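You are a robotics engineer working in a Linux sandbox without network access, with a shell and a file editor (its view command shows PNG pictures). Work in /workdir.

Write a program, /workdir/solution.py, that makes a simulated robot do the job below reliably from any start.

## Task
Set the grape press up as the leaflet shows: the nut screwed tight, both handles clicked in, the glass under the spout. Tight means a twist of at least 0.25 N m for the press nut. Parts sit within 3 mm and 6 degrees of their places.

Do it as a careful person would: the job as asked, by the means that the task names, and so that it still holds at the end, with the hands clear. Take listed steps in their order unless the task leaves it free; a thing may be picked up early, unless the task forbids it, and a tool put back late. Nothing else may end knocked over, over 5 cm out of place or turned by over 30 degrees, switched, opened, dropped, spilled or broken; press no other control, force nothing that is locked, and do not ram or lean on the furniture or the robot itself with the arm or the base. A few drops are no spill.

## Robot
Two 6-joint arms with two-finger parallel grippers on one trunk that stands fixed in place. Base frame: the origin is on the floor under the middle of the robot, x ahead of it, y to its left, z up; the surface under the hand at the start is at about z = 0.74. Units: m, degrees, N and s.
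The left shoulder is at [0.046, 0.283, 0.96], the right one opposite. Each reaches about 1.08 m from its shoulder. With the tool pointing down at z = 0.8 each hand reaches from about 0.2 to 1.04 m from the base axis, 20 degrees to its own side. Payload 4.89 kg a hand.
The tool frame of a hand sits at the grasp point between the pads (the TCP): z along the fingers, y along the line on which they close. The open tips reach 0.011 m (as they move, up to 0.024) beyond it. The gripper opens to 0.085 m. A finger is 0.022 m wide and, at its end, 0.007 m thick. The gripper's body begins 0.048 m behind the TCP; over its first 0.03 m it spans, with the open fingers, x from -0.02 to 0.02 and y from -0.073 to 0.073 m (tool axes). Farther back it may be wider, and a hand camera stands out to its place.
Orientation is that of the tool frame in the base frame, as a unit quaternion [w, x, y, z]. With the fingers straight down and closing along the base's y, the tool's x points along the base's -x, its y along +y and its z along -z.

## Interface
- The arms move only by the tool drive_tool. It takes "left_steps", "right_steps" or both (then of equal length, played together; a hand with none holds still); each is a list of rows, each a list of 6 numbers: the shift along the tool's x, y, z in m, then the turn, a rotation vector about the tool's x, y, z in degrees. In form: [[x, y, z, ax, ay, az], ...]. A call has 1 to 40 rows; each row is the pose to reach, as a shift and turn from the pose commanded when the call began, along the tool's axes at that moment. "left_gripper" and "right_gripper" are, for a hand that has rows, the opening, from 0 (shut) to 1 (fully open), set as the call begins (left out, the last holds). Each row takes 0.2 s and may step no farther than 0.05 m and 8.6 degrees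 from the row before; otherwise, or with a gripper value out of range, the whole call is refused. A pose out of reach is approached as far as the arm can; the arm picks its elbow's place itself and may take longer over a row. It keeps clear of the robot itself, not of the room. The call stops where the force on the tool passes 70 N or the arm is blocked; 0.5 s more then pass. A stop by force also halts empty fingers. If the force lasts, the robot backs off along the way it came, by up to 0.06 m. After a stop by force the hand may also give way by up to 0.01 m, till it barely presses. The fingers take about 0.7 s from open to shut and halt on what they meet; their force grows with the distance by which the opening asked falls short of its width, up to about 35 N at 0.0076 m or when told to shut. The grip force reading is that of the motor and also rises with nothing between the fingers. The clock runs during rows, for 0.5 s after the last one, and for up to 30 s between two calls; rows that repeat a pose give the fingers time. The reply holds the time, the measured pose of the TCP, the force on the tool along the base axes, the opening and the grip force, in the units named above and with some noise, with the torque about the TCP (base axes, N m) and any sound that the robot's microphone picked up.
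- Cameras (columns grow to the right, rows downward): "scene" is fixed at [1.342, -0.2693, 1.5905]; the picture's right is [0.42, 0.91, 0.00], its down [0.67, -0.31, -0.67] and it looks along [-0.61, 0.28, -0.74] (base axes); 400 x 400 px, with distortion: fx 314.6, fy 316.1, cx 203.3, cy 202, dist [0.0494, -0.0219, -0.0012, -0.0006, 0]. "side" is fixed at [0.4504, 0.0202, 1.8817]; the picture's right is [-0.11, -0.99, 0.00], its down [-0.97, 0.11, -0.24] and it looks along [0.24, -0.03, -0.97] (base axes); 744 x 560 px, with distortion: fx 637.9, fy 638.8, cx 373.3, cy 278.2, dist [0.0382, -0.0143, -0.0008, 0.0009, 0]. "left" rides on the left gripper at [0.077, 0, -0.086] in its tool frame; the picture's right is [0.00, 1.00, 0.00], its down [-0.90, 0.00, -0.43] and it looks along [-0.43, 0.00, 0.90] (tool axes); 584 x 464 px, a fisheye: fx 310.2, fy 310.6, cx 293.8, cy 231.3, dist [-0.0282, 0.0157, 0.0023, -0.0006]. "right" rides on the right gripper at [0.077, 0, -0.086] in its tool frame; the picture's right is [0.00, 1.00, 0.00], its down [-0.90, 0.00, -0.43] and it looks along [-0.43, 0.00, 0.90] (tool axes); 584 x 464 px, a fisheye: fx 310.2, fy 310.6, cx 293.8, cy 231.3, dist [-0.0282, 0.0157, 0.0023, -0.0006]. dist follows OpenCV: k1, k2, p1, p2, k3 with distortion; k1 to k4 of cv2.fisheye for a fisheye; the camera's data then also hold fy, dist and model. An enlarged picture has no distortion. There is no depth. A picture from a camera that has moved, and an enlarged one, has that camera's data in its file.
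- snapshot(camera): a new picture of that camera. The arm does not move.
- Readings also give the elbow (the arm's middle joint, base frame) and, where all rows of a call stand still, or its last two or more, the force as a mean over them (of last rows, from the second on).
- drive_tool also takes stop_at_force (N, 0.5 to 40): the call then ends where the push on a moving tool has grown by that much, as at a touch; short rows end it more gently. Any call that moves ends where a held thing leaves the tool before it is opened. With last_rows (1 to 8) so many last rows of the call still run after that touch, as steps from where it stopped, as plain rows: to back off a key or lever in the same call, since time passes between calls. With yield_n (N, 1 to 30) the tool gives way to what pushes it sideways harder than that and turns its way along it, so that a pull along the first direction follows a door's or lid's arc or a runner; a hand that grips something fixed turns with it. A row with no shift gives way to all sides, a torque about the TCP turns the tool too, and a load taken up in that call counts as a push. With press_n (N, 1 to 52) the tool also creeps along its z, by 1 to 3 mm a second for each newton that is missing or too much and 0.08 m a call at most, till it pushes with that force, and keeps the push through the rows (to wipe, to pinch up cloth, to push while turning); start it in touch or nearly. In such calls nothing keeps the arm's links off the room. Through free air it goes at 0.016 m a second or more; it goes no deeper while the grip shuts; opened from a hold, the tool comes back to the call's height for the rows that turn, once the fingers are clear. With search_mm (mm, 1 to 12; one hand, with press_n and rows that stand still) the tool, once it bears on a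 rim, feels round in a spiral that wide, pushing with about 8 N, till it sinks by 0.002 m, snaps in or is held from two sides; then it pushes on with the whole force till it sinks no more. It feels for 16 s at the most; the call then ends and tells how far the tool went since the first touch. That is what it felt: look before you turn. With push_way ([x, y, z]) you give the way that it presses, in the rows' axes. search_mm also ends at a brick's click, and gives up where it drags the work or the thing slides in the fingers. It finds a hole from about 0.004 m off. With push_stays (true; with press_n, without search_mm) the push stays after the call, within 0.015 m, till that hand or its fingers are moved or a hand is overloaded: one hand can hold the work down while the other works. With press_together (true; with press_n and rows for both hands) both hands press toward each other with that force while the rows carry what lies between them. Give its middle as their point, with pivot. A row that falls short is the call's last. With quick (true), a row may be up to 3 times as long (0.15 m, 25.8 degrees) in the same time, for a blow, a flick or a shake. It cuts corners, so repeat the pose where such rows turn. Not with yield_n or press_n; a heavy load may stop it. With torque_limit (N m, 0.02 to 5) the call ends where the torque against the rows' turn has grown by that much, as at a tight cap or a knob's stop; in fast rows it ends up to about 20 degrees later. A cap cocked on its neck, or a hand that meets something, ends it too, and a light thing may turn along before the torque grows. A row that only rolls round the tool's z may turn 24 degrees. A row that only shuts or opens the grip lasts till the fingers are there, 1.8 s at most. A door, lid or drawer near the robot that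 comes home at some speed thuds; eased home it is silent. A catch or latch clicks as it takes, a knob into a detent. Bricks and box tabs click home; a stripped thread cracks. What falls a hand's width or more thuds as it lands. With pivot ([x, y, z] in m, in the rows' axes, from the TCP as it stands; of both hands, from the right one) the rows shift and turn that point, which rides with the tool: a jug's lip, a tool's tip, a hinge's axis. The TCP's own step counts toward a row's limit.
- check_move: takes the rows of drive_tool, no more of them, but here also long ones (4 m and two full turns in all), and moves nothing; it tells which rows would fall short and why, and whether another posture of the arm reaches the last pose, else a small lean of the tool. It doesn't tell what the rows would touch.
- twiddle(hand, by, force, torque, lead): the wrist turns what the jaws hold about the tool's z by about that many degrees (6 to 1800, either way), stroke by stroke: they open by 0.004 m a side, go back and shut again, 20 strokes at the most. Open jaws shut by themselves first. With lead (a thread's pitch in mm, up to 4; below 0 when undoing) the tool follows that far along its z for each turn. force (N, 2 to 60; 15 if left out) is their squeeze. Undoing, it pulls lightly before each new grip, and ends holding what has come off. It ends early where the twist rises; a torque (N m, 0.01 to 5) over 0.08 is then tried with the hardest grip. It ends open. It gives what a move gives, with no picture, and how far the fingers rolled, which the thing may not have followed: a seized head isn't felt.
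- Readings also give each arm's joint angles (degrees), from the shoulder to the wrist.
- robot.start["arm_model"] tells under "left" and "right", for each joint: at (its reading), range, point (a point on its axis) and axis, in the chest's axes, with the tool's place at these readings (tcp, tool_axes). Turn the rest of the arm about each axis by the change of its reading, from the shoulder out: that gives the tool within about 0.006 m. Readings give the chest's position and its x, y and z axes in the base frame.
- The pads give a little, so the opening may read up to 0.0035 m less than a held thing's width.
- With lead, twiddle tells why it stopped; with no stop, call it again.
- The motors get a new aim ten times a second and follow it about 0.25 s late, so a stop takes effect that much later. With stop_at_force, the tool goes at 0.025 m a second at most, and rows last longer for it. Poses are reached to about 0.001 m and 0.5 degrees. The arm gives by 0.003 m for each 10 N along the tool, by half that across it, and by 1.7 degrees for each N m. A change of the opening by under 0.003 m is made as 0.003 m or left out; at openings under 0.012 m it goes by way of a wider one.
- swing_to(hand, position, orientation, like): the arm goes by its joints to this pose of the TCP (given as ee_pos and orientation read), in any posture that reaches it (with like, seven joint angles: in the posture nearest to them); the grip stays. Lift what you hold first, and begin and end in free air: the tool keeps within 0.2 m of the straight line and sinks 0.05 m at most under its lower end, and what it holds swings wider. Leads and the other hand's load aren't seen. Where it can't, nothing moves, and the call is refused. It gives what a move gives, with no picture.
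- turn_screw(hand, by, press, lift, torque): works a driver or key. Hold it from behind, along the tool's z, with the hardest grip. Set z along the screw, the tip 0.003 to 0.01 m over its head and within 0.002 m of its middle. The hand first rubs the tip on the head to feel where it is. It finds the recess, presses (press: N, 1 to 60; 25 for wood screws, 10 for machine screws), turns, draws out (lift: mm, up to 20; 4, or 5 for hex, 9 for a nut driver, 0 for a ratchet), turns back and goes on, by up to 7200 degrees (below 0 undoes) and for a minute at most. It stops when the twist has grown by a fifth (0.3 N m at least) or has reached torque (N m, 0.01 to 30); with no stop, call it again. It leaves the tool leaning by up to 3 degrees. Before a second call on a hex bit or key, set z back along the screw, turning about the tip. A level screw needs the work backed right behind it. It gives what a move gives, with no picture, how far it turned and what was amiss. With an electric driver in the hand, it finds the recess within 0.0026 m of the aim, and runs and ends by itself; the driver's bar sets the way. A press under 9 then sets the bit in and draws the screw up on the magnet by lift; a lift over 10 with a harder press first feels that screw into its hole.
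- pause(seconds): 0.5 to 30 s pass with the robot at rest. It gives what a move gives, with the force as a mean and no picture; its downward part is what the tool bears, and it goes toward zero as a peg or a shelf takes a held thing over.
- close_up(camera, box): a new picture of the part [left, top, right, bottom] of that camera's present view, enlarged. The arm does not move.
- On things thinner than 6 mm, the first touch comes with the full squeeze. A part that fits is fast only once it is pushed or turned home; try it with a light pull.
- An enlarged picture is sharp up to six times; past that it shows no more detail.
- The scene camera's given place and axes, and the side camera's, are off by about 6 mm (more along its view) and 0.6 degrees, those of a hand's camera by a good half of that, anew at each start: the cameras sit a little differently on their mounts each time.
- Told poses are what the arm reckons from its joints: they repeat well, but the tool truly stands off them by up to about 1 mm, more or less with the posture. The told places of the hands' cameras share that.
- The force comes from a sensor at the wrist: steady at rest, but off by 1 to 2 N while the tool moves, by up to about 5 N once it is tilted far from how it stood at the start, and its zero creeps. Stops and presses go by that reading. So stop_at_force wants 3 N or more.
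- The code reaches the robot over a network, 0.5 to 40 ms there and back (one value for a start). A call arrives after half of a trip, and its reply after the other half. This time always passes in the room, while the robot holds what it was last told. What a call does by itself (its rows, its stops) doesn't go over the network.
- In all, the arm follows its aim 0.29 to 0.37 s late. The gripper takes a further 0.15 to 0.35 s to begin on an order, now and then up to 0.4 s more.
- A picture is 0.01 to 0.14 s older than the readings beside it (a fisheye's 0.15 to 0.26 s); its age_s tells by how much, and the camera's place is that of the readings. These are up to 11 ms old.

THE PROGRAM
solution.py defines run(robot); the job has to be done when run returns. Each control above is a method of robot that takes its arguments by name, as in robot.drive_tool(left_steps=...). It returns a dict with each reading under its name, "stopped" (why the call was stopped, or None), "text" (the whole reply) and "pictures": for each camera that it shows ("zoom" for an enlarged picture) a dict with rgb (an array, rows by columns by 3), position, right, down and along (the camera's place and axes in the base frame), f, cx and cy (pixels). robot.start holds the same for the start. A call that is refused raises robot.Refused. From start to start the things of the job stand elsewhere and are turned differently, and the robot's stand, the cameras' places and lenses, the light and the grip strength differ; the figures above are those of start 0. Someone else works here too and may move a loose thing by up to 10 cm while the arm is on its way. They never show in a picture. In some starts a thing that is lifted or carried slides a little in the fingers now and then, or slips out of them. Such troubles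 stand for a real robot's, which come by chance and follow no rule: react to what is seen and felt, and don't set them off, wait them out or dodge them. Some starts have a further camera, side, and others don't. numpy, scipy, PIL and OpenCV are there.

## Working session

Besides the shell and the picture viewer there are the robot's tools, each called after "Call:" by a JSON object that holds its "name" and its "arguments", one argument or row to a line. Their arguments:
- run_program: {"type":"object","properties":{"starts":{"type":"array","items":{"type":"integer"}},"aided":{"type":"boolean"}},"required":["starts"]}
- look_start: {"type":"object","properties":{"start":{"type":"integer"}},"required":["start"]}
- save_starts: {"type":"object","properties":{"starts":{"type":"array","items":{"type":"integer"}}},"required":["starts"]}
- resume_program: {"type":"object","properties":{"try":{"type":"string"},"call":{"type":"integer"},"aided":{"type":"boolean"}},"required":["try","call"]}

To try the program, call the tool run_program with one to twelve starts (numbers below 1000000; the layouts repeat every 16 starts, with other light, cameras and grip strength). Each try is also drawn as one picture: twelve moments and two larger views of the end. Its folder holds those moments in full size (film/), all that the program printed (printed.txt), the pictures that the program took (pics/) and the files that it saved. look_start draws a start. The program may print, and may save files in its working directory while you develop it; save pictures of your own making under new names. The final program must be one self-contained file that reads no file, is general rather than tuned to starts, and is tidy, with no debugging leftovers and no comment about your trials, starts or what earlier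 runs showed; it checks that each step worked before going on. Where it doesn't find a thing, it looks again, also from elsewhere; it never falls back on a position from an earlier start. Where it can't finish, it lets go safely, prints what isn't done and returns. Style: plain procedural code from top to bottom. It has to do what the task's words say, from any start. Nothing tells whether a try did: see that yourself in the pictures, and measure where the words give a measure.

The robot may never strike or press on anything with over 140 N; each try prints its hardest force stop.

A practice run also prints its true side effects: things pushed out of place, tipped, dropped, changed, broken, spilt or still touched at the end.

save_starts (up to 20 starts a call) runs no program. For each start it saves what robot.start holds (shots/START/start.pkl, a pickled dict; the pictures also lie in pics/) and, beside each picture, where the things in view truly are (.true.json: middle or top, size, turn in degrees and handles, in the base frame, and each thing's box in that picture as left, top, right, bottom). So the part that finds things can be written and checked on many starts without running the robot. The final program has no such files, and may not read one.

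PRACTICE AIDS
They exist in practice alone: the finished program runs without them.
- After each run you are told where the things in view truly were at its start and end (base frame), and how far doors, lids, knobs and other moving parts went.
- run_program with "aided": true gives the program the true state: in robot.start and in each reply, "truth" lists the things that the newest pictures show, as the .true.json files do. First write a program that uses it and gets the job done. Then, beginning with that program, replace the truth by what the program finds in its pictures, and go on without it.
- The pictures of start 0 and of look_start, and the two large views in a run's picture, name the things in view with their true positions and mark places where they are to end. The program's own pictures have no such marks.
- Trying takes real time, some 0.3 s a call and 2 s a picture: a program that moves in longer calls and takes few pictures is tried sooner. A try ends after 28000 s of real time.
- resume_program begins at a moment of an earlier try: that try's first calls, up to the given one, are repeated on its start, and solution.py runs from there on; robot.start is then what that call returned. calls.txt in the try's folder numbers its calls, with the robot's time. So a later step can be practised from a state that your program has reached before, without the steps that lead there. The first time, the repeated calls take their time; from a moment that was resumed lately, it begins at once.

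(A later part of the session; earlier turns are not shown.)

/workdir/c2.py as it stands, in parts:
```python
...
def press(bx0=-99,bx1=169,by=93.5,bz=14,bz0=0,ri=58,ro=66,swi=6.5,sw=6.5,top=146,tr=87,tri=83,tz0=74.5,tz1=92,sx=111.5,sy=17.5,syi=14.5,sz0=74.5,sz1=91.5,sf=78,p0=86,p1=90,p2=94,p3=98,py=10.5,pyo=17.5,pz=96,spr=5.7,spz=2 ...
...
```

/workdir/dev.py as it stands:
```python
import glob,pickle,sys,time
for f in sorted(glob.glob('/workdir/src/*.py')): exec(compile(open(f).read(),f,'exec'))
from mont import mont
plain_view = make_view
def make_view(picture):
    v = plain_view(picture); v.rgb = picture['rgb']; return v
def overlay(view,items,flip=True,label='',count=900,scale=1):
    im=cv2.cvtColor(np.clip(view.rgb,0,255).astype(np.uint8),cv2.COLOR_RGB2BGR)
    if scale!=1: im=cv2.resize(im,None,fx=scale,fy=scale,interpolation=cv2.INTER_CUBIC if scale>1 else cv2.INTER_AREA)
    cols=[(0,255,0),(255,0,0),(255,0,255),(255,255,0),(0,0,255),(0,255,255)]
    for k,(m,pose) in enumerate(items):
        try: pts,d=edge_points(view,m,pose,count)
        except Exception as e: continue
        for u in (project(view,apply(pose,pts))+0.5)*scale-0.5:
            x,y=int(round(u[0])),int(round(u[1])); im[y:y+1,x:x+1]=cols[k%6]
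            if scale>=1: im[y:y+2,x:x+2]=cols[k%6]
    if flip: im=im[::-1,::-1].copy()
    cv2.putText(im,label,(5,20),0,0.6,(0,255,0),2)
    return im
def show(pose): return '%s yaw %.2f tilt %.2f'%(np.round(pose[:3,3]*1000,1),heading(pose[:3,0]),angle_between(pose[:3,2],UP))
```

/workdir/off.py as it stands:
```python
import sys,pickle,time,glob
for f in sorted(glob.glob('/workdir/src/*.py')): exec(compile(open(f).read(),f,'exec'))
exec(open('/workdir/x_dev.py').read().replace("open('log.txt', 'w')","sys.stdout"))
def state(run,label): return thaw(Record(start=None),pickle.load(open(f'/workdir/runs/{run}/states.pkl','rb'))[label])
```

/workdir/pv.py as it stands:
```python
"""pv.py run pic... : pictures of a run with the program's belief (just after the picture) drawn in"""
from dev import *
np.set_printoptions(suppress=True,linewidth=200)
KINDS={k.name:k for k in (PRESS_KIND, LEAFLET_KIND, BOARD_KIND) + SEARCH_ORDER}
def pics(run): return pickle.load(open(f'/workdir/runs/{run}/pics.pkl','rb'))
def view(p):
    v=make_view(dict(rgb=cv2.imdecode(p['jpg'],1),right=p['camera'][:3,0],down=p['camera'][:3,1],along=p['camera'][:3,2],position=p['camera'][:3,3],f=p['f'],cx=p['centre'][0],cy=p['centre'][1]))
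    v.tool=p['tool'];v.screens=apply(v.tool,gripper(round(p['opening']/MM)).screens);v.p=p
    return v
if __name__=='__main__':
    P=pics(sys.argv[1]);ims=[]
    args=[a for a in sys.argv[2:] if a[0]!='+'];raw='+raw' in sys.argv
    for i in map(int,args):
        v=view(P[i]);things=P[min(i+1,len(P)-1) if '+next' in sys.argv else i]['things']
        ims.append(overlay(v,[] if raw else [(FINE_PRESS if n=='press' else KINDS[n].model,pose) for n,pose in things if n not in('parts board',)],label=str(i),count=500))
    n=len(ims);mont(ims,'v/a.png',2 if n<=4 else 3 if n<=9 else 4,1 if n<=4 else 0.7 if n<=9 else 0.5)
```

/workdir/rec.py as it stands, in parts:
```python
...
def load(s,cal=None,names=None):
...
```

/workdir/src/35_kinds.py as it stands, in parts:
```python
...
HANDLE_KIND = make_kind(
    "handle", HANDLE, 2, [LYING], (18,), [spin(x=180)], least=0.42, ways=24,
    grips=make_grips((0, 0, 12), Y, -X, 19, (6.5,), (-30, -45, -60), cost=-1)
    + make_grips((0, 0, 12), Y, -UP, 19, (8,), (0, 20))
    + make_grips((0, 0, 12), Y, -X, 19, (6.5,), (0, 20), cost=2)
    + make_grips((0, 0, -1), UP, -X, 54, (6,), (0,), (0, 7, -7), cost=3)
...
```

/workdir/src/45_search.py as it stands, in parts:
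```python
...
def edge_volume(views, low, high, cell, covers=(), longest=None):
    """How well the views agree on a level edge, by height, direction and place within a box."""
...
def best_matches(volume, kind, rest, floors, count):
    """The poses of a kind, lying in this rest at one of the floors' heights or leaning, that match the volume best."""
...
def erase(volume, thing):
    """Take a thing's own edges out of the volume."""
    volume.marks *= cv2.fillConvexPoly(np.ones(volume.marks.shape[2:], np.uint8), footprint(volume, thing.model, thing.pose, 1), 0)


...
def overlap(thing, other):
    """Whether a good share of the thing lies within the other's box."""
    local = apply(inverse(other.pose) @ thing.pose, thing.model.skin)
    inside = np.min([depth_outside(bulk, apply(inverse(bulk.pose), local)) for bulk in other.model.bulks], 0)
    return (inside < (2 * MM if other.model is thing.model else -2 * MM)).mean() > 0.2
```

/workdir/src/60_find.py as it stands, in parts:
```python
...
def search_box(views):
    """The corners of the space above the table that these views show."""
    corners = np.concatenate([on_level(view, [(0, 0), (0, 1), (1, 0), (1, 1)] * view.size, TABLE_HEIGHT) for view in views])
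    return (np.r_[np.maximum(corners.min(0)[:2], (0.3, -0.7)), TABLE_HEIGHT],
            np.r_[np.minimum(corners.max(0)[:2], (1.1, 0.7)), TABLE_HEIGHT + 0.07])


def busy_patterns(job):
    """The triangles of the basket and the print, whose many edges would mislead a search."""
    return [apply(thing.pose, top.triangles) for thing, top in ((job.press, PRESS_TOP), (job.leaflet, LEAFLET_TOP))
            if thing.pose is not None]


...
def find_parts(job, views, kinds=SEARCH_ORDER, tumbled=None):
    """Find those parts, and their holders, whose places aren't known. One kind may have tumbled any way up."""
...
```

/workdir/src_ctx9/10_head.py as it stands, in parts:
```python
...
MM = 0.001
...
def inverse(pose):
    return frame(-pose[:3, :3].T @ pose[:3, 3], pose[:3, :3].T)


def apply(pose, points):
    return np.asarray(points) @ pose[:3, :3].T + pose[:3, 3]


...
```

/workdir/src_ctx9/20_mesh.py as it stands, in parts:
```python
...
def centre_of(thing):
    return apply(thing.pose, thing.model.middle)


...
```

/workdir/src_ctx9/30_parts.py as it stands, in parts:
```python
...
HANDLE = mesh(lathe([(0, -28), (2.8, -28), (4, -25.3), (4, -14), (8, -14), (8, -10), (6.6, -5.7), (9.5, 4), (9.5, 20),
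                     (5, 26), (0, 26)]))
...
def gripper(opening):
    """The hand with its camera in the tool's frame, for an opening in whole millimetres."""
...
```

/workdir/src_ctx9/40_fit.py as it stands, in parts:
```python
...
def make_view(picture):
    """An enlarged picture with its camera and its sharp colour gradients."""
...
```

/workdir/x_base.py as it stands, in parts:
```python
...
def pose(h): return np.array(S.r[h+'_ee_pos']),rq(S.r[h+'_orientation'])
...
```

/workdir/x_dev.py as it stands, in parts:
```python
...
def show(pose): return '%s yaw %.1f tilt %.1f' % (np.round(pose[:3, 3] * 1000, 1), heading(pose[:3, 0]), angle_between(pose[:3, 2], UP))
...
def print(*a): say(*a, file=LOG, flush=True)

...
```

```bash
cd /workdir && sed -n '222,284p' runs/028_start131/log.txt | cut -c1-170; python - <<'E'
import pickle,numpy as np
from off import *
P=pickle.load(open('runs/028_start131/pics.pkl','rb'))
job=state('028_start131','bearings')
for i in (118,122,123,127,130,134,143,159,166,184,191,200,205):
    print(i,[(t['name'][:4],(apply(inverse(job.press.pose),t['centre'])*1000).round(1).tolist(),round((t['yaw']+90+90)%180-90),t['tilt']) for t in P[i]['truth'] if 'notched' in t['name'] and t['centre'][2]>0.85])
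E
python pv.py 028_start131 122 123 130 142 143 159 166 167 184 +next
```

```text
press [0.0 0.2 -0.2 0.0 0.0 0.0] [0.48 0.63 0.65 0.67]
refit notched block [629.9 163.  900.9] yaw 179.5 tilt 0.4 0.6 [0.53 0.55 0.61 0.7 ]
SITS notched block [ 0.2  0.2 -0.7] 0.7
refit notched block [630.2 108.8 901.3] yaw 179.7 tilt 1.3 0.67 [0.59 0.64 0.66 0.79]
SITS notched block [ 0.5  0.8 -0.3] 1.2
refit half round board [630.2 135.9 869.1] yaw 89.8 tilt 0.7 0.58 [0.36 0.63 0.63 0.65]
SITS half round board [ 0.4  0.7 -0.1] 0.9
refit half round board [629.7 136.4 870.7] yaw -89.4 tilt 1.8 0.5 [0.39 0.48 0.51 0.56]
SITS half round board [-0.2  0.1  1.2] 2.0
== STATE open7 call 264 t 540.0 real 721 cpu 101
   (pic 113 call 267 t=550) 
   (pic 114 call 269 t=554) 
refit notched block [764.9 329.2 760.5] yaw 59.6 tilt 0.8 0.72 [0.69 0.8 ]
holds left 123 51
hold -2.16 2.5 0.012 0.0 [[1.0, -0.0, 0.0, 0.03], [-0.0, -1.0, 0.0, 0.0], [0.0, -0.0, -1.0, 0.024]]
   (pic 115 call 271 t=562) 
before taking [-0.0 0.2 -0.4 0.2 -0.2 -0.0] 0.92
grip 0.0178 -0.0 34.7 [-0.3  1.1  1.2]
   (pic 116 call 275 t=571) TRUE held off (tool axes) [ 0.4 -0.4 -0.7] tilt 0 (thought 0)
in hand [-0.1 -0.0 -0.1 0.0 0.3 -0.1] 0.84 
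   (pic 117 call 277 t=577) TRUE held off (tool axes) [ 0.1 -0.  -1.2] tilt 0 (thought 0)
in hand [0.1 0.1 0.2 0.0 -0.4 -0.3] 0.78 
   (pic 118 call 278 t=577) TRUE held off (tool axes) [ 0.  -0.1 -1.4] tilt 0 (thought 0)
press [0.3 -0.7 0.0 0.1 0.1 0.3] [0.73]
   (pic 119 call 280 t=580) TRUE held off (tool axes) [ 0.2 -0.2 -1.1] tilt 0 (thought 0)
in hand [0.0 0.2 0.1 0.0 -0.1 0.2] 0.86 
   (pic 120 call 281 t=580) TRUE held off (tool axes) [ 0.2 -0.4 -1.1] tilt 0 (thought 0)
press [-0.3 -0.1 0.1 0.0 0.0 -0.0] [0.67]
touch 0.4 [0.2 0.5 1.6]
   (pic 121 call 287 t=591) 
   (pic 122 call 289 t=595) 
press [0.0 0.2 -0.2 -0.0 0.1 0.0] [0.69 0.63]
refit notched block [657.5 135.1 914.1] yaw 90.1 tilt 0.5 0.79 [0.77 0.82]
SITS notched block [0.2 0.3 0.3] 0.5
refit notched block [630.4 162.  900.9] yaw 179.8 tilt 0.7 0.71 [0.68 0.73]
SITS notched block [ 0.3  0.2 -0.7] 0.7
refit notched block [631.  107.8 901.2] yaw 179.9 tilt 1.1 0.8 [0.8  0.81]
SITS notched block [ 0.5  0.8 -0.3] 1.2
refit half round board [630.5 135.1 869. ] yaw 90.0 tilt 1.0 0.66 [0.64 0.68]
SITS half round board [ 0.4  0.5 -0.1] 0.9
refit half round board [630.3 136.8 870.7] yaw -88.9 tilt 1.9 0.52 [0.27 0.74]
== STATE open6 call 289 t 595.1 real 776 cpu 109
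   (pic 123 call 292 t=603) 
   (pic 124 call 294 t=607) 
refit notched block [ 725.7 -268.3  760.3] yaw 157.0 tilt 2.4 0.67 [0.51 0.76]
holds right 200 36
hold -2.05 2.5 0.012 0.0 [[1.0, -0.0, 0.0, 0.03], [-0.0, -1.0, 0.0, 0.0], [0.0, -0.0, -1.0, 0.024]]
   (pic 125 call 296 t=616) 
before taking [0.4 0.1 -1.8 1.0 -0.8 -0.0] 0.89
grip 0.0178 0.1 34.8 [0.6 0.1 0.2]
   (pic 126 call 300 t=624) TRUE held off (tool axes) [-0.8 -0.3  0.9] tilt 0 (thought 0)
in hand [0.2 0.2 0.3 0.0 0.3 0.1] 0.9 
   (pic 127 call 302 t=631) TRUE held off (tool axes) [ 0.9 -1.2  3.2] tilt 3 (thought 0)
in hand [-0.1 0.0 -0.0 0.0 -0.8 -0.0] 0.67 
   (pic 128 call 303 t=631) TRUE held off (tool axes) [ 0.9 -1.2  3.3] tilt 3 (thought 1)
press [0.2 0.3 0.0 -0.0 -0.2 -0.1] [0.72]
   (pic 129 call 305 t=634) TRUE held off (tool axes) [ 0.7 -1.1  3.6] tilt 4 (thought 1)
in hand [-0.1 -0.0 0.1 -0.0 -0.1 0.1] 0.63 
   (pic 130 call 306 t=634) TRUE held off (tool axes) [ 0.8 -1.1  3.5] tilt 4 (thought 1)
press [-0.2 -0.3 -0.1 -0.0 -0.1 0.0] [0.7]
touch 7.0 [0.  0.1 1.1]
touch 8.4 [0.6 0.  1.1]
touch 6.6 [ 0.3 -0.3  0.4]
118 [('notc', [27.7, 1.1, 162.7], -90, 0), ('notc', [-26.3, -0.0, 162.7], -90, 0), ('notc', [-0.4, 27.3, 243.6], 0, 0)]
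122 [('notc', [27.7, 1.1, 162.7], -90, 0), ('notc', [-26.3, -0.0, 162.7], -90, 0), ('notc', [0.6, 27.1, 175.6], 0, 0)]
123 [('notc', [27.7, 1.1, 162.7], -90, 0), ('notc', [-26.3, -0.0, 162.7], -90, 0), ('notc', [0.6, 27.1, 175.6], 0, 0)]
127 [('notc', [27.7, 1.1, 162.7], -90, 0), ('notc', [-26.3, -0.0, 162.7], -90, 0), ('notc', [0.6, 27.1, 175.6], 0, 0), ('notc', [1.7, -25.7, 238.8], 0, 3)]
130 [('notc', [27.7, 1.1, 162.7], -90, 0), ('notc', [-26.3, -0.0, 162.7], -90, 0), ('notc', [0.6, 27.1, 175.6], 0, 0), ('notc', [0.8, -25.9, 181.8], 0, 4)]
134 [('notc', [27.7, 1.1, 162.7], -90, 0), ('notc', [-24.3, -0.0, 162.7], -88, 0), ('notc', [0.6, 27.1, 175.6], 0, 0), ('notc', [1.8, -25.9, 183.8], 0, 4)]
143 [('notc', [26.7, 1.1, 162.7], 89, 0), ('notc', [-24.3, -0.0, 162.7], -88, 0), ('notc', [0.6, 27.1, 175.6], 0, 0)]
159 [('notc', [27.7, 1.1, 162.7], 89, 0), ('notc', [-25.3, 1.0, 162.7], -88, 0), ('notc', [0.6, 27.1, 175.6], 0, 0), ('notc', [1.8, -26.9, 186.8], 0, 1)]
166 [('notc', [27.7, 1.1, 162.7], 89, 0), ('notc', [-25.3, 1.0, 162.7], -87, 0), ('notc', [0.6, 27.1, 175.6], 0, 0)]
184 [('notc', [27.7, 1.1, 162.7], 89, 0), ('notc', [-25.3, 1.0, 162.7], -88, 0), ('notc', [0.6, 27.1, 175.6], 0, 0), ('notc', [1.8, -26.9, 186.8], 0, 1)]
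191 [('notc', [26.7, 1.1, 162.7], 89, 0), ('notc', [-26.3, 1.0, 162.7], -88, 0), ('notc', [0.6, 27.1, 175.6], 0, 0)]
200 [('notc', [26.7, 1.1, 162.7], 89, 0), ('notc', [-26.3, 1.0, 162.7], -88, 0), ('notc', [0.6, 27.1, 175.6], 0, 0)]
205 [('notc', [26.7, 1.1, 162.7], 89, 0), ('notc', [-26.3, 1.0, 162.7], -88, 0), ('notc', [0.6, 27.1, 175.6], 0, 0), ('notc', [1.8, -25.9, 186.8], 0, 0)]
```

View /workdir/v/a.png

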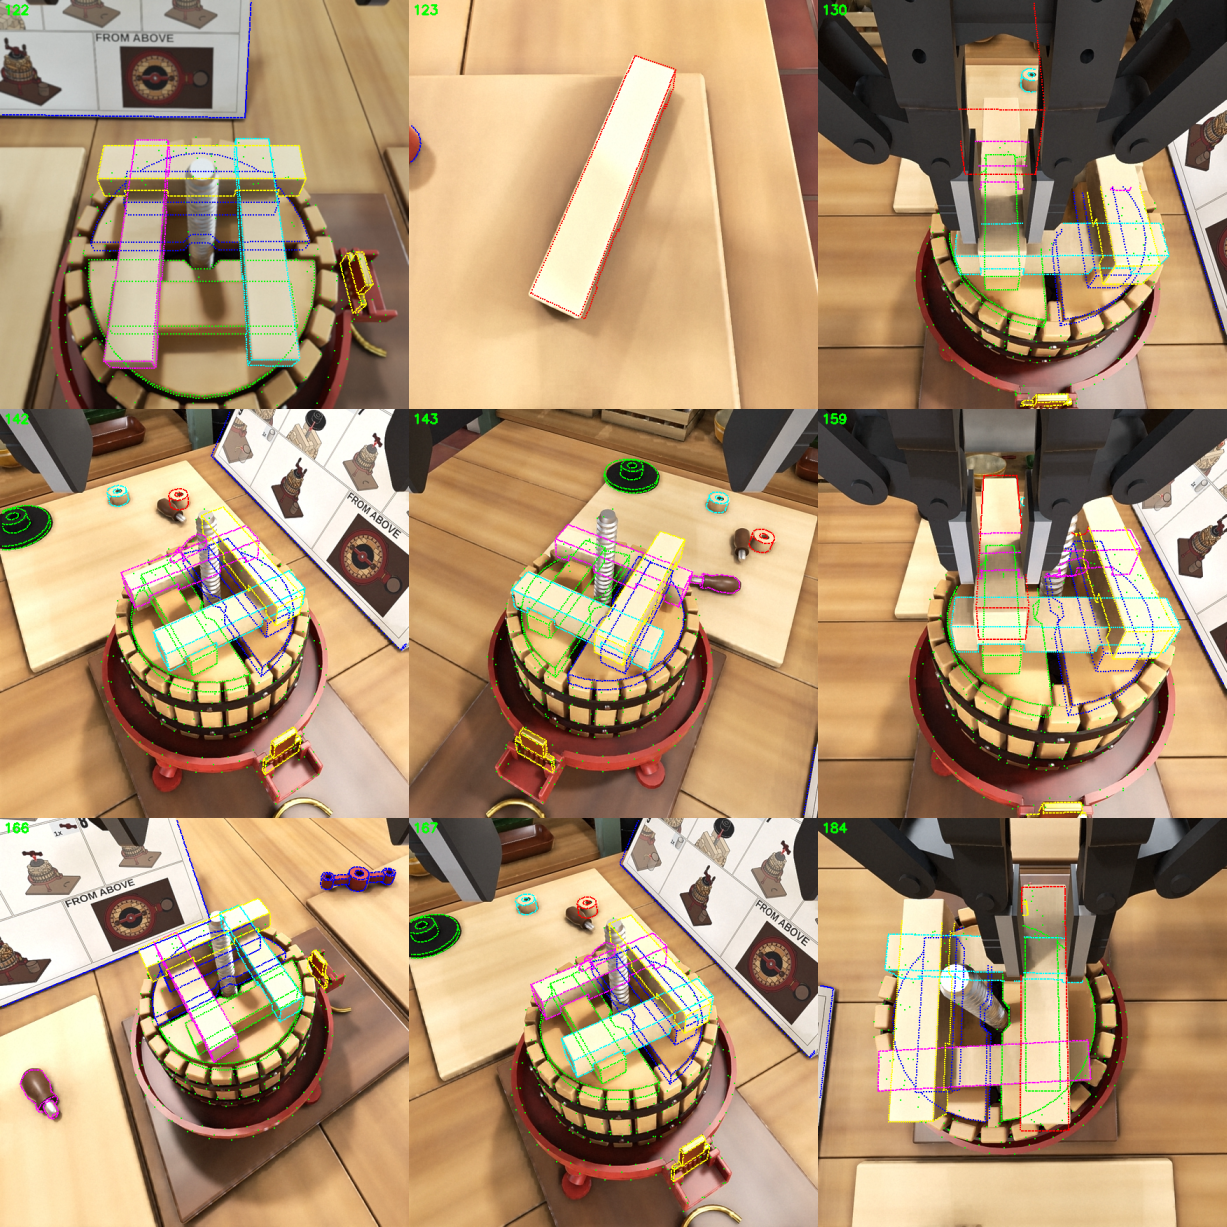

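```bash
cd /workdir && grep -n "found\|^search" runs/028_start131/log.txt | cut -c1-120 | head -50; grep -n -B40 -A12 "no loose handle" runs/028_start131/log.txt | grep -v "(pic" | cut -c1-170; python pv.py 028_start131 6 7 8 9 +next
```

```text
2:found press [626.5 136.  740.6] yaw -89.7 tilt 0.0 0.55
7:found leaflet [817.7 299.3 741.8] yaw -1.6 tilt 0.2 0.68
21:found press [626.5 136.  740.7] yaw -89.8 tilt 0.0 0.56
31:found press [624.2 136.8 740.3] yaw -90.5 tilt 0.1 0.6
40:refound leaflet [817.6 296.8 742.9] yaw -0.7 tilt 0.5
41:found half round board [473.3 -82.6 739. ] yaw 87.3 tilt 1.8 0.83
42:found half round board [481.  334.6 751.6] yaw -18.3 tilt 0.3 0.71
43:found thrust plate [516.6 471.4 751.6] yaw -1.3 tilt 0.1 0.74
44:found nut [ 760.7 -140.   751.7] yaw 65.0 tilt 0.9 0.63
45:found stand [649.7 462.3 751.5] yaw 0.4 tilt 0.0 0.81
46:found stand [719.6 412.5 751.4] yaw 0.6 tilt 0.0 0.73
47:found grate's holder [ 630.7 -252.1  751.9] yaw 91.0 tilt 0.0 0.66
48:found board [ 631.3 -182.3  740. ] yaw -0.0 tilt 0.4 0.76
49:found board [629.7 382.1 740. ] yaw 0.0 tilt 0.2 0.65
50:found notched block [588.2 -94.  760.9] yaw 13.9 tilt 7.6 0.77
51:found notched block [620.1 342.2 759.9] yaw 72.7 tilt 2.2 0.75
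52:found notched block [ 726.7 -269.4  759.5] yaw 157.0 tilt 3.6 0.7
53:found notched block [764.8 329.4 760.2] yaw 59.7 tilt 0.3 0.7
54:found handle [687.7 315.2 760.3] yaw -132.2 tilt 91.0 0.61
55:found glass [ 533.  -308.2  751.5] yaw 11.9 tilt 0.5 0.65
757:found handle [697.6 392.8 760.8] yaw -166.9 tilt 89.7 0.59
671-== STATE open3x call 809 t 1680.9 real 1582 cpu 174
672-top [0.3 0.1 0.1]
673-   [812 drive_tool:  | ['heard: snap']]
674-push 20 [ 0.6  0.  -1. ] [-2.5  2.6 20. ]
677-press [-0.2 -0.2 -0.2 -0.0 -0.0 -0.1] [0.71 0.68]
678-refit handle [667.6 165.  979.5] yaw -177.8 tilt 0.2 0.68 [0.63 0.73]
679-SITS handle [ 0.  -0.1  0. ] 0.3
680-== STATE open2 call 818 t 1701.4 real 1593 cpu 175
711:Setback: no loose handle is to be seen
712-== STATE setback4 call 879 t 1798.0 real 1671 cpu 202
716-press [0.3 0.4 0.5 0.0 0.0 -0.2] [0.64 0.66 0.71]
723-press [0.5 0.6 -0.5 -0.0 -0.2 0.0] [0.7  0.73]
```

```bash
cd /workdir && grep -n -B32 -A3 "handle doesn't go in" runs/028_start156/log.txt | cut -c1-170 | head -60; grep -n -B26 -A22 "isn't to be felt" runs/028_start133/log.txt | cut -c1-170;  grep -n -B10 -A22 "didn't get round" runs/028_start129/log.txt | cut -c1-170
```

```text
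462-   (pic 164 call 525 t=1258) TRUE held off (tool axes) [-1.5 -0.5  2. ] tilt 7 (thought 0)
463-press [0.6 -0.3 0.0 0.0 0.0 0.0] [0.68]
464-touch 12.5 [-0.9  2.1  2.4]
465-touch 12.2 [-0.5  2.1  2.3]
466-touch 12.8 [-0.8  2.3  2.8]
467-touch 12.5 [-0.8  1.7  2.3]
468-touch 12.8 [-0.5  0.9  1.8]
469-touch 12.2 [-1.4  1.9  1.8]
470-touch 12.8 [-0.3  1.   2.2]
471-touch 12.6 [-0.5  0.8  2.2]
472-touch 12.7 [-0.7  2.5  1.6]
473-touch 12.5 [0.1 1.  2.6]
474-touch 12.5 [-0.1  2.   2.4]
475-   (pic 165 call 550 t=1300) TRUE held off (tool axes) [-1.2 -0.3  2.4] tilt 6 (thought 1)
476-in hand [-0.0 0.1 0.3 0.0 0.3 -0.2] 0.65 
477-   (pic 166 call 551 t=1300) TRUE held off (tool axes) [-1.2 -0.3  2.2] tilt 6 (thought 1)
478-press [-0.2 0.2 -0.0 0.0 -0.0 -0.0] [0.67]
479-   (pic 167 call 553 t=1302) TRUE held off (tool axes) [-1.6 -1.1  1.7] tilt 7 (thought 0)
480-in hand [-0.1 0.0 0.2 -0.0 0.2 0.1] 0.65 
481-   (pic 168 call 554 t=1302) TRUE held off (tool axes) [-1.6 -1.2  1.5] tilt 7 (thought 0)
482-press [0.1 -0.0 -0.2 0.0 -0.0 0.0] [0.69]
483-touch 12.5 [-0.3  1.2  2.6]
484-touch 12.4 [-0.3  1.2  2.2]
485-touch 12.5 [-0.5  1.4  1.4]
486-touch 12.7 [0.2 1.  2.1]
487-touch 12.6 [-0.4  1.1  2.6]
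488-touch 12.1 [0.5 2.2 3.2]
489-touch 12.7 [-0.4  1.8  1.6]
490-touch 12.5 [0.2 1.4 2.9]
491-touch 12.6 [-0.5  2.   1.5]
492-touch 12.5 [-0.4  2.2  3. ]
493-touch 12.7 [-0.2  1.7  2.7]
494:Setback: the handle doesn't go in
495-== STATE setback2 call 577 t 1342.2 real 1385 cpu 197
496-   (pic 169 call 578 t=1342) TRUE held off (tool axes) [-1.7 -1.1  1.3] tilt 7 (thought 0)
497-in hand [0.0 -0.2 -0.0 -0.0 0.1 0.2] 0.62 
391-== STATE open3 call 450 t 1036.3 real 1165 cpu 131
392-   (pic 136 call 454 t=1047) 
393-   (pic 137 call 456 t=1053) 
394-refit handle [675.7 126.3 762.4] yaw 86.2 tilt 90.2 0.62 [0.42 0.77]
395-holds left 52 143
396-hold -6.08 0.2 0.012 -15.0 [[0.5, -0.0, -0.866, 0.02], [0.0, -1.0, 0.0, 0.0], [-0.866, -0.0, -0.5, 0.018]]
397-   (pic 138 call 458 t=1062) 
398-before taking [0.2 0.1 -0.2 -2.5 -0.2 -0.1] 0.87
399-grip 0.0188 -0.0 44.6 [ 0.3 -1.1  1.6]
400-   (pic 139 call 462 t=1070) TRUE held off (tool axes) [-0.8  0.2  0.6] tilt 89 (thought 89)
401-in hand [-1.1 0.0 -0.7 -0.0 -0.3 0.9] 0.7 
402-   (pic 140 call 464 t=1075) TRUE held off (tool axes) [ 0.2 -0.6  1.2] tilt 1 (thought 0)
403-in hand [-0.4 -0.3 -0.0 -0.0 0.2 0.5] 0.78 
404-   (pic 141 call 465 t=1075) TRUE held off (tool axes) [ 0.6 -0.3  1.2] tilt 1 (thought 0)
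405-press [1.2 1.1 1.4 0.1 -0.0 0.3] [0.65]
406-   (pic 142 call 467 t=1078) TRUE held off (tool axes) [ 0.7 -0.   1.4] tilt 1 (thought 0)
407-in hand [-0.1 0.0 0.1 0.0 0.1 -0.1] 0.78 
408-   (pic 143 call 468 t=1078) TRUE held off (tool axes) [ 0.8 -0.   1.3] tilt 1 (thought 0)
409-press [-0.1 -0.1 0.3 0.1 -0.1 -0.1] [0.6]
410-touch 0.5 [-2.3  0.   1.6]
411-   (pic 144 call 474 t=1091) 
412-   (pic 145 call 476 t=1094) 
413-press [0.3 -0.7 -0.1 0.0 -0.0 -0.2] [0.65 0.72]
414-refit handle [725.4 -49.2 982.2] yaw 154.6 tilt 0.1 0.77 [0.75 0.77]
415-SITS handle [-0.7 -0.1  1. ] 0.1
416-== STATE open3x call 476 t 1093.9 real 1215 cpu 136
417:Setback: the handle isn't to be felt
418-== STATE setback2 call 479 t 1107.6 real 1221 cpu 137
419-   (pic 146 call 481 t=1112) 
420-   (pic 147 call 483 t=1115) 
421-   (pic 148 call 485 t=1121) 
422-press [-1.2 0.1 -1.6 -0.1 0.1 -0.0] [0.69 0.68 0.61]
423-   (pic 149 call 487 t=1123) 
424-   (pic 150 call 489 t=1129) 
425-press [0.1 -0.5 -0.3 0.0 0.0 -0.1] [0.69 0.72]
426-refit handle [725.1 -49.  979.8] yaw 152.6 tilt 0.5 0.63 [0.57 0.69]
427-SITS handle [-1.   0.3  0.4] 0.6
428-   (pic 151 call 491 t=1132) 
429-   (pic 152 call 493 t=1134) 
430-press [0.1 0.8 0.1 -0.0 0.1 0.1] [0.67 0.72]
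431-refit grate [ 763.  -111.3  816.1] yaw -92.4 tilt 1.1 0.51 [0.47 0.53]
432-SITS grate [-1.5 -0.2 -0.8] -1.6
433-top [-0.1  0.4 -0.4]
434-   [496 drive_tool:  | ['heard: snap']]
435-push 20 [-0.   0.4 -1.9] [-2.3 -1.3 18. ]
436-   (pic 153 call 500 t=1150) 
437-   (pic 154 call 502 t=1154) 
438-press [-0.2 -0.7 -0.4 0.0 -0.1 -0.0] [0.68 0.62]
439-refit handle [724.6 -49.  978.1] yaw 154.9 tilt 1.4 0.63 [0.57 0.67]
81-SITS grate [ 0.6 -0.3  0.3] -2.4
82-== STATE open11 call 100 t 226.6 real 457 cpu 67
83-   (pic 43 call 102 t=229) 
84-   (pic 44 call 104 t=233) 
85-refit half round board [ 567.6 -244.4  740.6] yaw 128.0 tilt 0.5 0.62 [0.52 0.7 ]
86-holds right 134 20
87-hold -1.53 1.85 0.012 0.0 [[0.966, -0.0, -0.259, 0.025], [0.0, -1.0, 0.0, 0.027], [-0.259, -0.0, -0.966, 0.041]]
88-   (pic 45 call 106 t=240) 
89-before taking [0.3 0.4 -0.6 0.3 -0.0 0.1] 0.87
90-grip 0.0 -0.1 33.9 [ 0.3 -0.5 -0.2]
91:Setback: the fingers didn't get round the half round board
92-== STATE setback1 call 110 t 248.7 real 476 cpu 71
93-   (pic 46 call 113 t=256) 
94-   (pic 47 call 115 t=260) 
95-refit half round board [595.  213.1 752.3] yaw -103.4 tilt 1.7 0.66 [0.63 0.69]
96-holds left 140 12
97-hold -1.63 1.85 0.012 0.0 [[0.966, -0.0, -0.259, 0.025], [0.0, -1.0, 0.0, 0.027], [-0.259, -0.0, -0.966, 0.041]]
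98-   (pic 48 call 117 t=268) 
99-before taking [-0.0 0.5 -1.2 -0.5 -0.9 0.2] 0.8
100-grip 0.0182 -0.0 41.5 [ 0.5  0.5 -0.1]
101-   (pic 49 call 121 t=277) TRUE held off (tool axes) [ 0.8 -0.  -0. ] tilt 0 (thought 0)
102-in hand [0.5 0.1 0.2 0.1 -0.1 -0.4] 0.8 
103-   (pic 50 call 123 t=282) TRUE held off (tool axes) [ 0.1 -0.7 -0.4] tilt 0 (thought 0)
104-in hand [0.2 -0.1 0.2 -0.1 0.3 -0.1] 0.74 
105-   (pic 51 call 124 t=282) TRUE held off (tool axes) [ 0.1 -0.6 -0.6] tilt 0 (thought 0)
106-press [0.2 -0.4 -0.6 -0.0 0.0 0.1] [0.65]
107-   (pic 52 call 127 t=289) TRUE held off (tool axes) [ 0.8 -0.3 -0.4] tilt 0 (thought 0)
108-in hand [0.1 0.0 0.1 -0.0 0.1 -0.1] 0.79 
109-   (pic 53 call 128 t=289) TRUE held off (tool axes) [ 0.8 -0.3 -0.5] tilt 0 (thought 0)
110-press [0.1 0.1 -0.2 0.0 -0.0 -0.1] [0.65]
111-touch 0.2 [ 0.3 -0.2  1.1]
112-   (pic 54 call 134 t=301) 
113-   (pic 55 call 136 t=306) 
```

```bash
cd /workdir && cat > d21.py <<'E'
from off import *
import pv
def V(p):
    v=make_view(dict(rgb=cv2.imdecode(p['jpg'],1),right=p['camera'][:3,0],down=p['camera'][:3,1],along=p['camera'][:3,2],position=p['camera'][:3,3],f=p['f'],cx=p['centre'][0],cy=p['centre'][1]))
    v.screens=apply(p['tool'],gripper(round(p['opening']/MM)).screens);return v
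r='028_start131';job=state(r,'open2');P=pv.pics(r)
print([(i,p['hand'][0]) for i,p in enumerate(P) if 240<i<300])
views=[V(p) for p in P[242:268]]
plain=best_fit
def best_fit(views,kind,start,*a):
    f=plain(views,kind,start,*a)
    if np.linalg.norm(centre_of(f)[:2]-(.698,.392))<0.03: print(show(start),'->',show(f.pose),round(f.support,2),[overlap(f,o) for o in job.fixtures])
    return f
find_parts(job,views,[HANDLE_KIND])
E
sed -n '680,760p' runs/028_start131/log.txt | awk '{printf "%s | ", $0}' | cut -c1-2500; python d21.py; python pv.py 028_start131 244 249 250 251
```

```text
== STATE open2 call 818 t 1701.4 real 1593 cpu 175 |    (pic 242 call 820 t=1706)  |    (pic 243 call 822 t=1708)  |    (pic 244 call 824 t=1711)  |    (pic 245 call 826 t=1713)  |    (pic 246 call 828 t=1716)  |    (pic 247 call 830 t=1718)  |    (pic 248 call 832 t=1720)  |    (pic 249 call 834 t=1722)  |    (pic 250 call 836 t=1724)  |    (pic 251 call 838 t=1727)  |    (pic 252 call 840 t=1729)  |    (pic 253 call 842 t=1731)  |    (pic 254 call 844 t=1733)  |    (pic 255 call 847 t=1740)  |    (pic 256 call 849 t=1742)  |    (pic 257 call 851 t=1744)  |    (pic 258 call 853 t=1747)  |    (pic 259 call 855 t=1749)  |    (pic 260 call 857 t=1751)  |    (pic 261 call 859 t=1754)  |    (pic 262 call 861 t=1756)  |    (pic 263 call 863 t=1758)  |    (pic 264 call 865 t=1760)  |    (pic 265 call 867 t=1762)  |    (pic 266 call 869 t=1764)  |    (pic 267 call 871 t=1767)  |    (pic 268 call 873 t=1788)  |    (pic 269 call 875 t=1792)  |    (pic 270 call 877 t=1795)  |    (pic 271 call 879 t=1798)  | Setback: no loose handle is to be seen | == STATE setback4 call 879 t 1798.0 real 1671 cpu 202 |    (pic 272 call 881 t=1810)  |    (pic 273 call 883 t=1813)  |    (pic 274 call 885 t=1819)  | press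 [0.3 0.4 0.5 0.0 0.0 -0.2] [0.64 0.66 0.71] |    (pic 275 call 887 t=1820)  |    (pic 276 call 889 t=1825)  |    (pic 277 call 891 t=1828)  |    (pic 278 call 893 t=1831)  |    (pic 279 call 895 t=1841)  |    (pic 280 call 897 t=1845)  | press [0.5 0.6 -0.5 -0.0 -0.2 0.0] [0.7  0.73] | refit handle [667.7 166.2 979. ] yaw 179.8 tilt 0.2 0.74 [0.74 0.74] | SITS handle [-0.3 -0.3  0. ] 0.1 |    (pic 281 call 899 t=1849)  |    (pic 282 call 901 t=1851)  | press [-0.5 -0.4 0.1 0.0 -0.0 -0.1] [0.62 0.7 ] | refit grate [629.3  44.5 818.1] yaw 89.7 tilt 0.5 0.48 [0.4  0.62] | SITS grate [-0.6 -0.   0.4] -3.4 |    (pic 283 call 904 t=1860)  |    (pic 284 call 906 t=1862)  |    (pic 285 call 908 t=1864)  |    (pic 286 call 910 t=1866)  |    (pic 287 call 912 t=1869)  |    (pic 288 call 914 t=1871)  |    (pic 289 call 916 t=1874)  |    (pic 290 call 918 t=1876)  |    (pic 291 call 920 t=1878)  |    (pic 292 call 922 t=1880)  |    (pic 293 call 924 t=1882)  |    (pic 294 call 926 t=1885)  |    (pic 295 call 928 t=1887)  |    (pic 296 call 931 t=1894)  |    (pic 297 call 933 t=1896)  |    (pic 298 call 935 t=1898)  |    (pic 299 call 937 t=1900)  |    (pic 300 call 939 t=1903)  |    (pic 301 call 941 t=1905)  |    (pic 302 call 943 t=1907)  |    (pic 303 call 945 t=1909)  |    (p
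[(241, 'l'), (242, 'l'), (243, 'l'), (244, 'l'), (245, 'l'), (246, 'l'), (247, 'l'), (248, 'l'), (249, 'l'), (250, 'l'), (251, 'l'), (252, 'l'), (253, 'l'), (254, 'l'), (255, 'r'), (256, 'r'), (257, 'r'), (258, 'r'), (259, 'r'), (260, 'r'), (261, 'r'), (262, 'r'), (263, 'r'), (264, 'r'), (265, 'r'), (266, 'r'), (267, 'r'), (268, 'r'), (269, 'r'), (270, 'r'), (271, 'r'), (272, 'r'), (273, 'r'), (274, 'r'), (275, 'r'), (276, 'r'), (277, 'r'), (278, 'r'), (279, 'r'), (280, 'r'), (281, 'r'), (282, 'r'), (283, 'l'), (284, 'l'), (285, 'l'), (286, 'l'), (287, 'l'), (288, 'l'), (289, 'l'), (290, 'l'), (291, 'l'), (292, 'l'), (293, 'l'), (294, 'l'), (295, 'l'), (296, 'r'), (297, 'r'), (298, 'r'), (299, 'r')]
```

View /workdir/v/a.png

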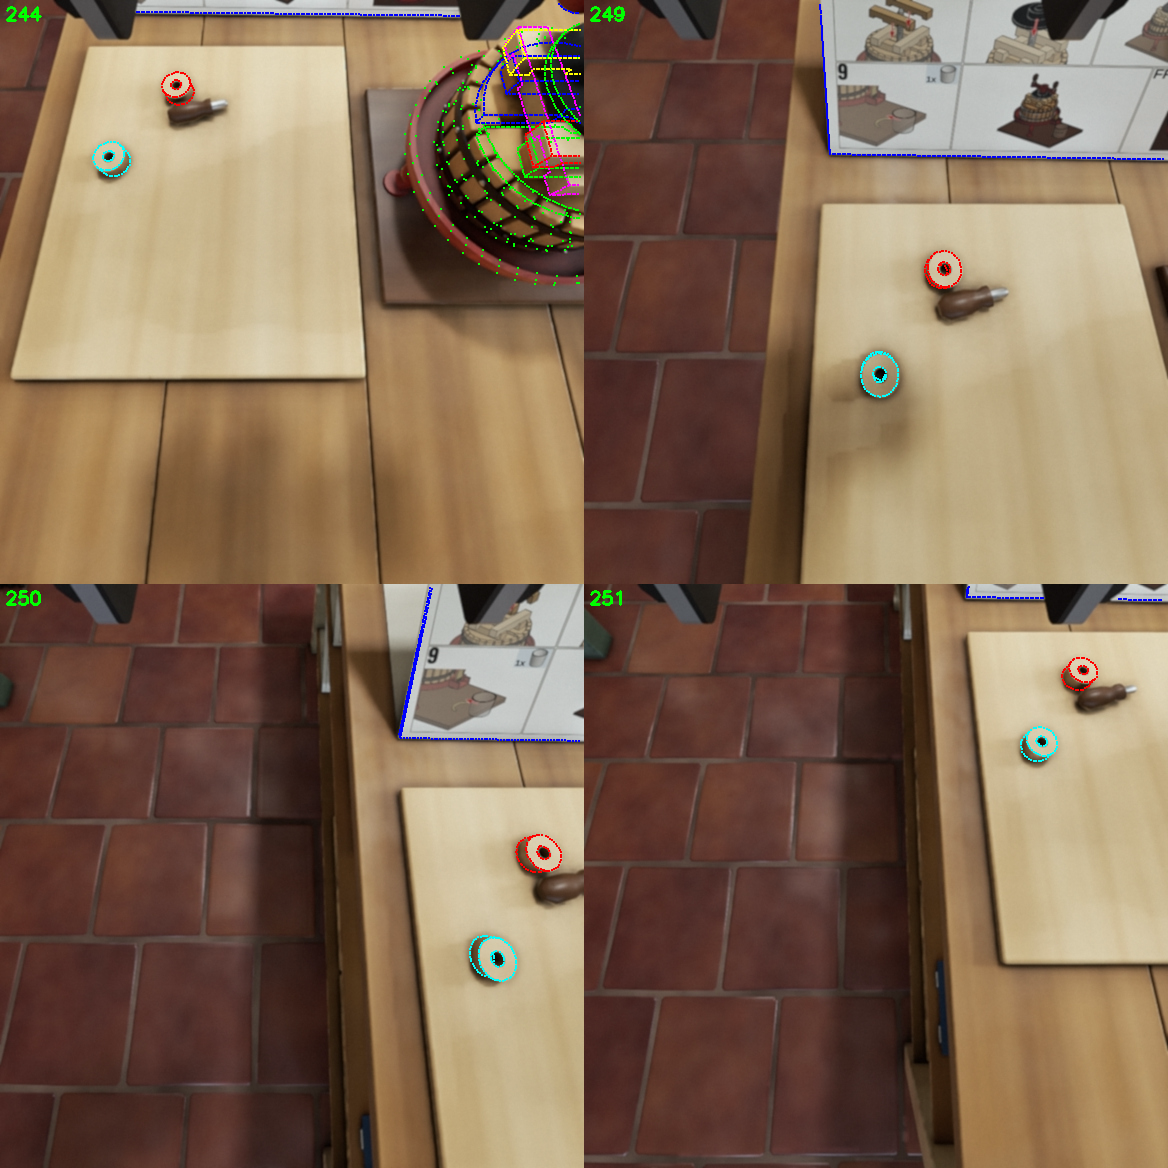

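```bash
cd /workdir && cat > d21.py <<'E'
from off import *
import pv
def V(p):
    v=make_view(dict(rgb=cv2.imdecode(p['jpg'],1),right=p['camera'][:3,0],down=p['camera'][:3,1],along=p['camera'][:3,2],position=p['camera'][:3,3],f=p['f'],cx=p['centre'][0],cy=p['centre'][1]))
    v.screens=apply(p['tool'],gripper(round(p['opening']/MM)).screens);return v
r='028_start131';job=state(r,'open2');P=pv.pics(r)
views=[V(p) for p in P[242:268]]
volume = edge_volume(views, *search_box(views), 0.002, busy_patterns(job), 0.16)
for thing in job.parts + job.fixtures:
    if thing.pose is not None: erase(volume, thing)
M=best_matches(volume,HANDLE_KIND,HANDLE_KIND.rests[0],[.752,.74],40)
img=np.clip(volume.marks[2:7].max((0,1)),0,255).astype(np.uint8)
img=cv2.cvtColor(cv2.resize(img,None,fx=2,fy=2),cv2.COLOR_GRAY2BGR)
for i,m in enumerate(M):
    c=((apply(m,HANDLE.middle)-volume.low)[:2]/volume.cell*2).astype(int)
    cv2.putText(img,str(i),(int(c[1]),int(c[0])),0,0.5,(0,255,0) if i<12 else (0,128,255),1)
    if np.linalg.norm(m[:2,3]-(.698,.392))<0.03: print(i,show(m),best_fit(views,HANDLE_KIND,m,.004).support)
cv2.imwrite('v/a.png',img)
E
python d21.py
```

```text
0 [695.7 394.6 749.5] yaw 106.4 tilt 90.0 0.5052661696545905
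23 [688.3 408.8 753.6] yaw 155.9 tilt 102.6 0.26422882881160287
29 [688.1 392.7 753.6] yaw -139.9 tilt 102.6 0.32097319195656576
```

View /workdir/v/a.png

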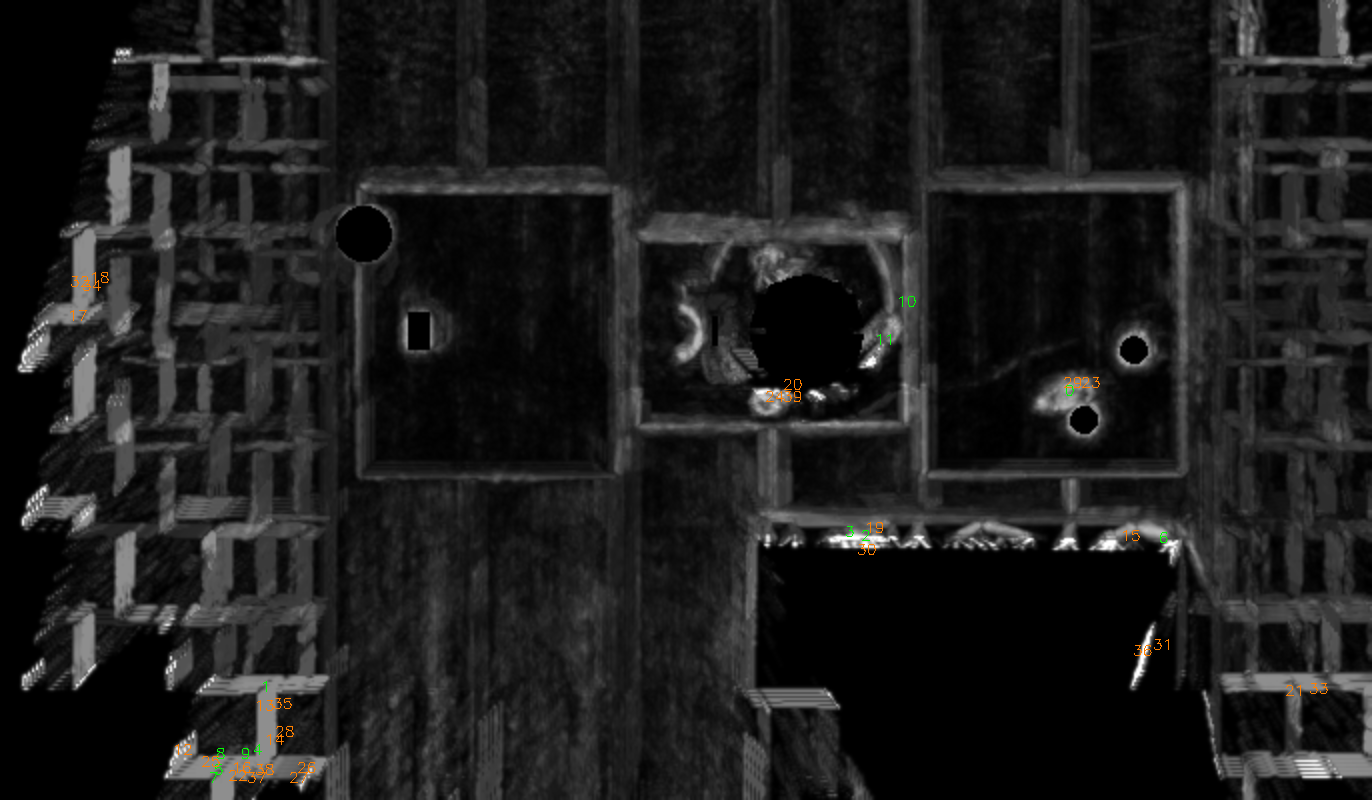

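```bash
cd /workdir && cat > d21.py <<'E'
from off import *
import pv,off
def V(p):
    v=make_view(dict(rgb=cv2.imdecode(p['jpg'],1),right=p['camera'][:3,0],down=p['camera'][:3,1],along=p['camera'][:3,2],position=p['camera'][:3,3],f=p['f'],cx=p['centre'][0],cy=p['centre'][1]))
    v.screens=apply(p['tool'],gripper(round(p['opening']/MM)).screens);return v
r='028_start131';job=state(r,'open2');P=pv.pics(r)
views=[V(p) for p in P[242:268]]
plain=off.best_fit
def best_fit(views,kind,start,*a):
    f=plain(views,kind,start,*a)
    if np.linalg.norm(centre_of(f)[:2]-(.698,.392))<0.03: print(show(start),'->',show(f.pose),f.pose[:3,2].round(2),round(f.support,2),[overlap(f,o) for o in job.fixtures+job.boards])
    return f
off.best_fit=best_fit
find_parts(job,views,[HANDLE_KIND])
E
python d21.py
```

```text
[695.7 394.6 749.5] yaw 106.4 tilt 90.0 -> [695.3 394.1 754.1] yaw 52.1 tilt 87.1 [-0.25  0.97  0.05] 0.51 [np.False_, np.False_, np.False_, np.False_, np.True_]
[695.3 394.1 754.1] yaw 52.1 tilt 87.1 -> [695.3 394.1 754.2] yaw 107.9 tilt 87.6 [-0.25  0.97  0.04] 0.51 [np.False_, np.False_, np.False_, np.False_, np.True_]
```

```bash
cd /workdir && cat sl.py; cat x_s5.py; cat x_s4.py; python sl.py $(ls runs | grep -E "^02[678]") 2>&1 | tail -40
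```

```text
import glob,re,sys
for f in sorted(glob.glob('runs/*/log.txt')):
    if len(sys.argv)>1 and f.split('/')[1][:3]<sys.argv[1]: continue
    L=open(f).read().split('\n');ct={int(l.split()[0]):float(l.split()[1]) for l in open(f.replace('log.txt','calls.txt')) if l[:1].isdigit()}
    for i,l in enumerate(L):
        if 'left the tool' in l and l.startswith('   ['):
            j=max(k for k in range(i) if L[k].startswith('grip ') or k==0)
            mid=[x[:7] for x in L[j+1:i] if not x.startswith('   (pic')]
            g=[x for x in L[:j] if x.startswith('   (pic')]
            gc=int(re.search(r'call (\d+)',g[-1]).group(1)) if g else 0
            c=int(l.split()[0][1:]);nxt=[x for x in L[i+1:i+40] if x.startswith(('found','Setback','refit'))][:2]
            print(f[5:-8],'calls after look',c-gc,'dt',round(ct.get(c,0)-ct.get(gc+2,0),1),re.search(r'row \d+',l).group(0),'thud' in l,mid,[n[:75].replace('Setback: the ','').replace(' has slipped out of the fingers','') for n in nxt])
# stress test: the harness lets parts fall over the press on purpose, to practise the recovery
DROPS = {}
plain_bring = bring
def bring(arm, seat, goal):
    job, part = arm.job, arm.held
    number = job.seats.index(seat)
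    seed = int(abs(job.robot.start['left_ee_pos'][0]) * 1e4 + abs(job.robot.start['right_ee_pos'][1]) * 1e4) * 100 + number
    chance = np.random.default_rng(seed)
    if number in DROPS or chance.random() > 0.3:
        return plain_bring(arm, seat, goal)
    DROPS[number] = 1
    go_to(arm, seat_tool(arm, goal, seat.way[0]))
    if chance.random() < 0.5:
        share = chance.random()
        feel(arm, seat_tool(arm, goal, seat.way[0] * share + seat.way[1] * (1 - share)), 6, 0.006)
    else:
        travel(arm, shift(0, arm.side * chance.uniform(0, 0.07), 0.01) @ arm.aim)
    print('HARNESS drops', part.kind.name, show(on_press(job, part)))
    arm.held = None
    drive(arm, [arm.aim] * 6, arm.opening + 0.01)
    lose(part)
    raise RuntimeError('harness drop')
DEV.cap = 1200
# stress test: the harness lets parts fall on purpose, to practise the recovery
DROPS = {}
plain_bring = bring
def bring(arm, seat, goal):
    job, part = arm.job, arm.held
    number = job.seats.index(seat)
    seed = int(abs(job.robot.start['left_ee_pos'][0]) * 1e4 + abs(job.robot.start['right_ee_pos'][1]) * 1e4) * 100 + number
    chance = np.random.default_rng(seed)
    if number in DROPS or not WANTED(number, chance):
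        return plain_bring(arm, seat, goal)
    DROPS[number] = 1
    side = np.sign((part.source - job.press.pose)[1, 3])
    for _ in range(200):
        way = turn((0, 0, chance.uniform(0, 360))) @ turn((chance.uniform(*TILT), 0, 0)) @ -UP
        place = np.array([chance.uniform(0.6, 0.78), job.press.pose[1, 3] + side * chance.uniform(0.2, 0.32), TABLE_HEIGHT + chance.uniform(0.12, 0.2)])
        if travel(arm, rolled(arm, place, way, chance.uniform(-100, 100))):
            break
    print('HARNESS drops', part.kind.name, show(part.pose))
    arm.held = None
    drive(arm, [arm.aim] * 6, 0.085)
    lose(part)
    raise RuntimeError('harness drop')
TILT = (30, 85)
WANTED = lambda number, chance: chance.random() < 0.45
DEV.cap = 1100
027_start112 calls after look 5 dt 6.2 row 12 True ['in hand'] ['half round board', 'refit half round board [701.6 -12.  870.2] yaw 176.7 tilt 1.0 0.69 [0.67 0.']
027_start114 calls after look 5 dt 4.8 row 4 False ['in hand'] ['thrust plate', 'found thrust plate [597.2 365.6 752.3] yaw -76.1 tilt 0.6 0.72']
027_start120 calls after look 5 dt 4.9 row 5 False ['in hand'] ['half round board', 'refit grate [729.5  50.7 817.7] yaw -8.4 tilt 5.7 0.45 [0.39 0.53]']
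027_start120 calls after look 3 dt 2.7 row 12 False [] ['notched block', 'found notched block [ 751.5 -160.7  760.4] yaw 67.2 tilt 2.0 0.77']
027_start120 calls after look 3 dt 2.0 row 8 False [] ['notched block', 'found notched block [839.5 222.1 761.2] yaw 169.4 tilt 7.5 0.68']
027_start120 calls after look 5 dt 5.2 row 7 True ['in hand'] ['thrust plate', 'found thrust plate [656.7 391.9 752.7] yaw -91.1 tilt 0.8 0.67']
027_start121 calls after look 5 dt 6.2 row 11 True ['in hand'] ['thrust plate', 'found thrust plate [565.  272.8 750.9] yaw -143.1 tilt 0.3 0.75']
027_start121 calls after look 3 dt 2.1 row 9 False [] ['thrust plate', 'found thrust plate [564.6 273.1 750.2] yaw 106.0 tilt 0.1 0.74']
028_start123 calls after look 5 dt 5.0 row 6 True ['in hand'] ['half round board', 'refit grate [639.9  39.6 817.7] yaw 178.3 tilt 3.1 0.63 [0.61 0.64]']
028_start156 calls after look 5 dt 6.6 row 13 True ['in hand'] ['notched block', 'refit notched block [703.1 -93.8 915.4] yaw 179.8 tilt 0.4 0.82 [0.63 0.95]']
```

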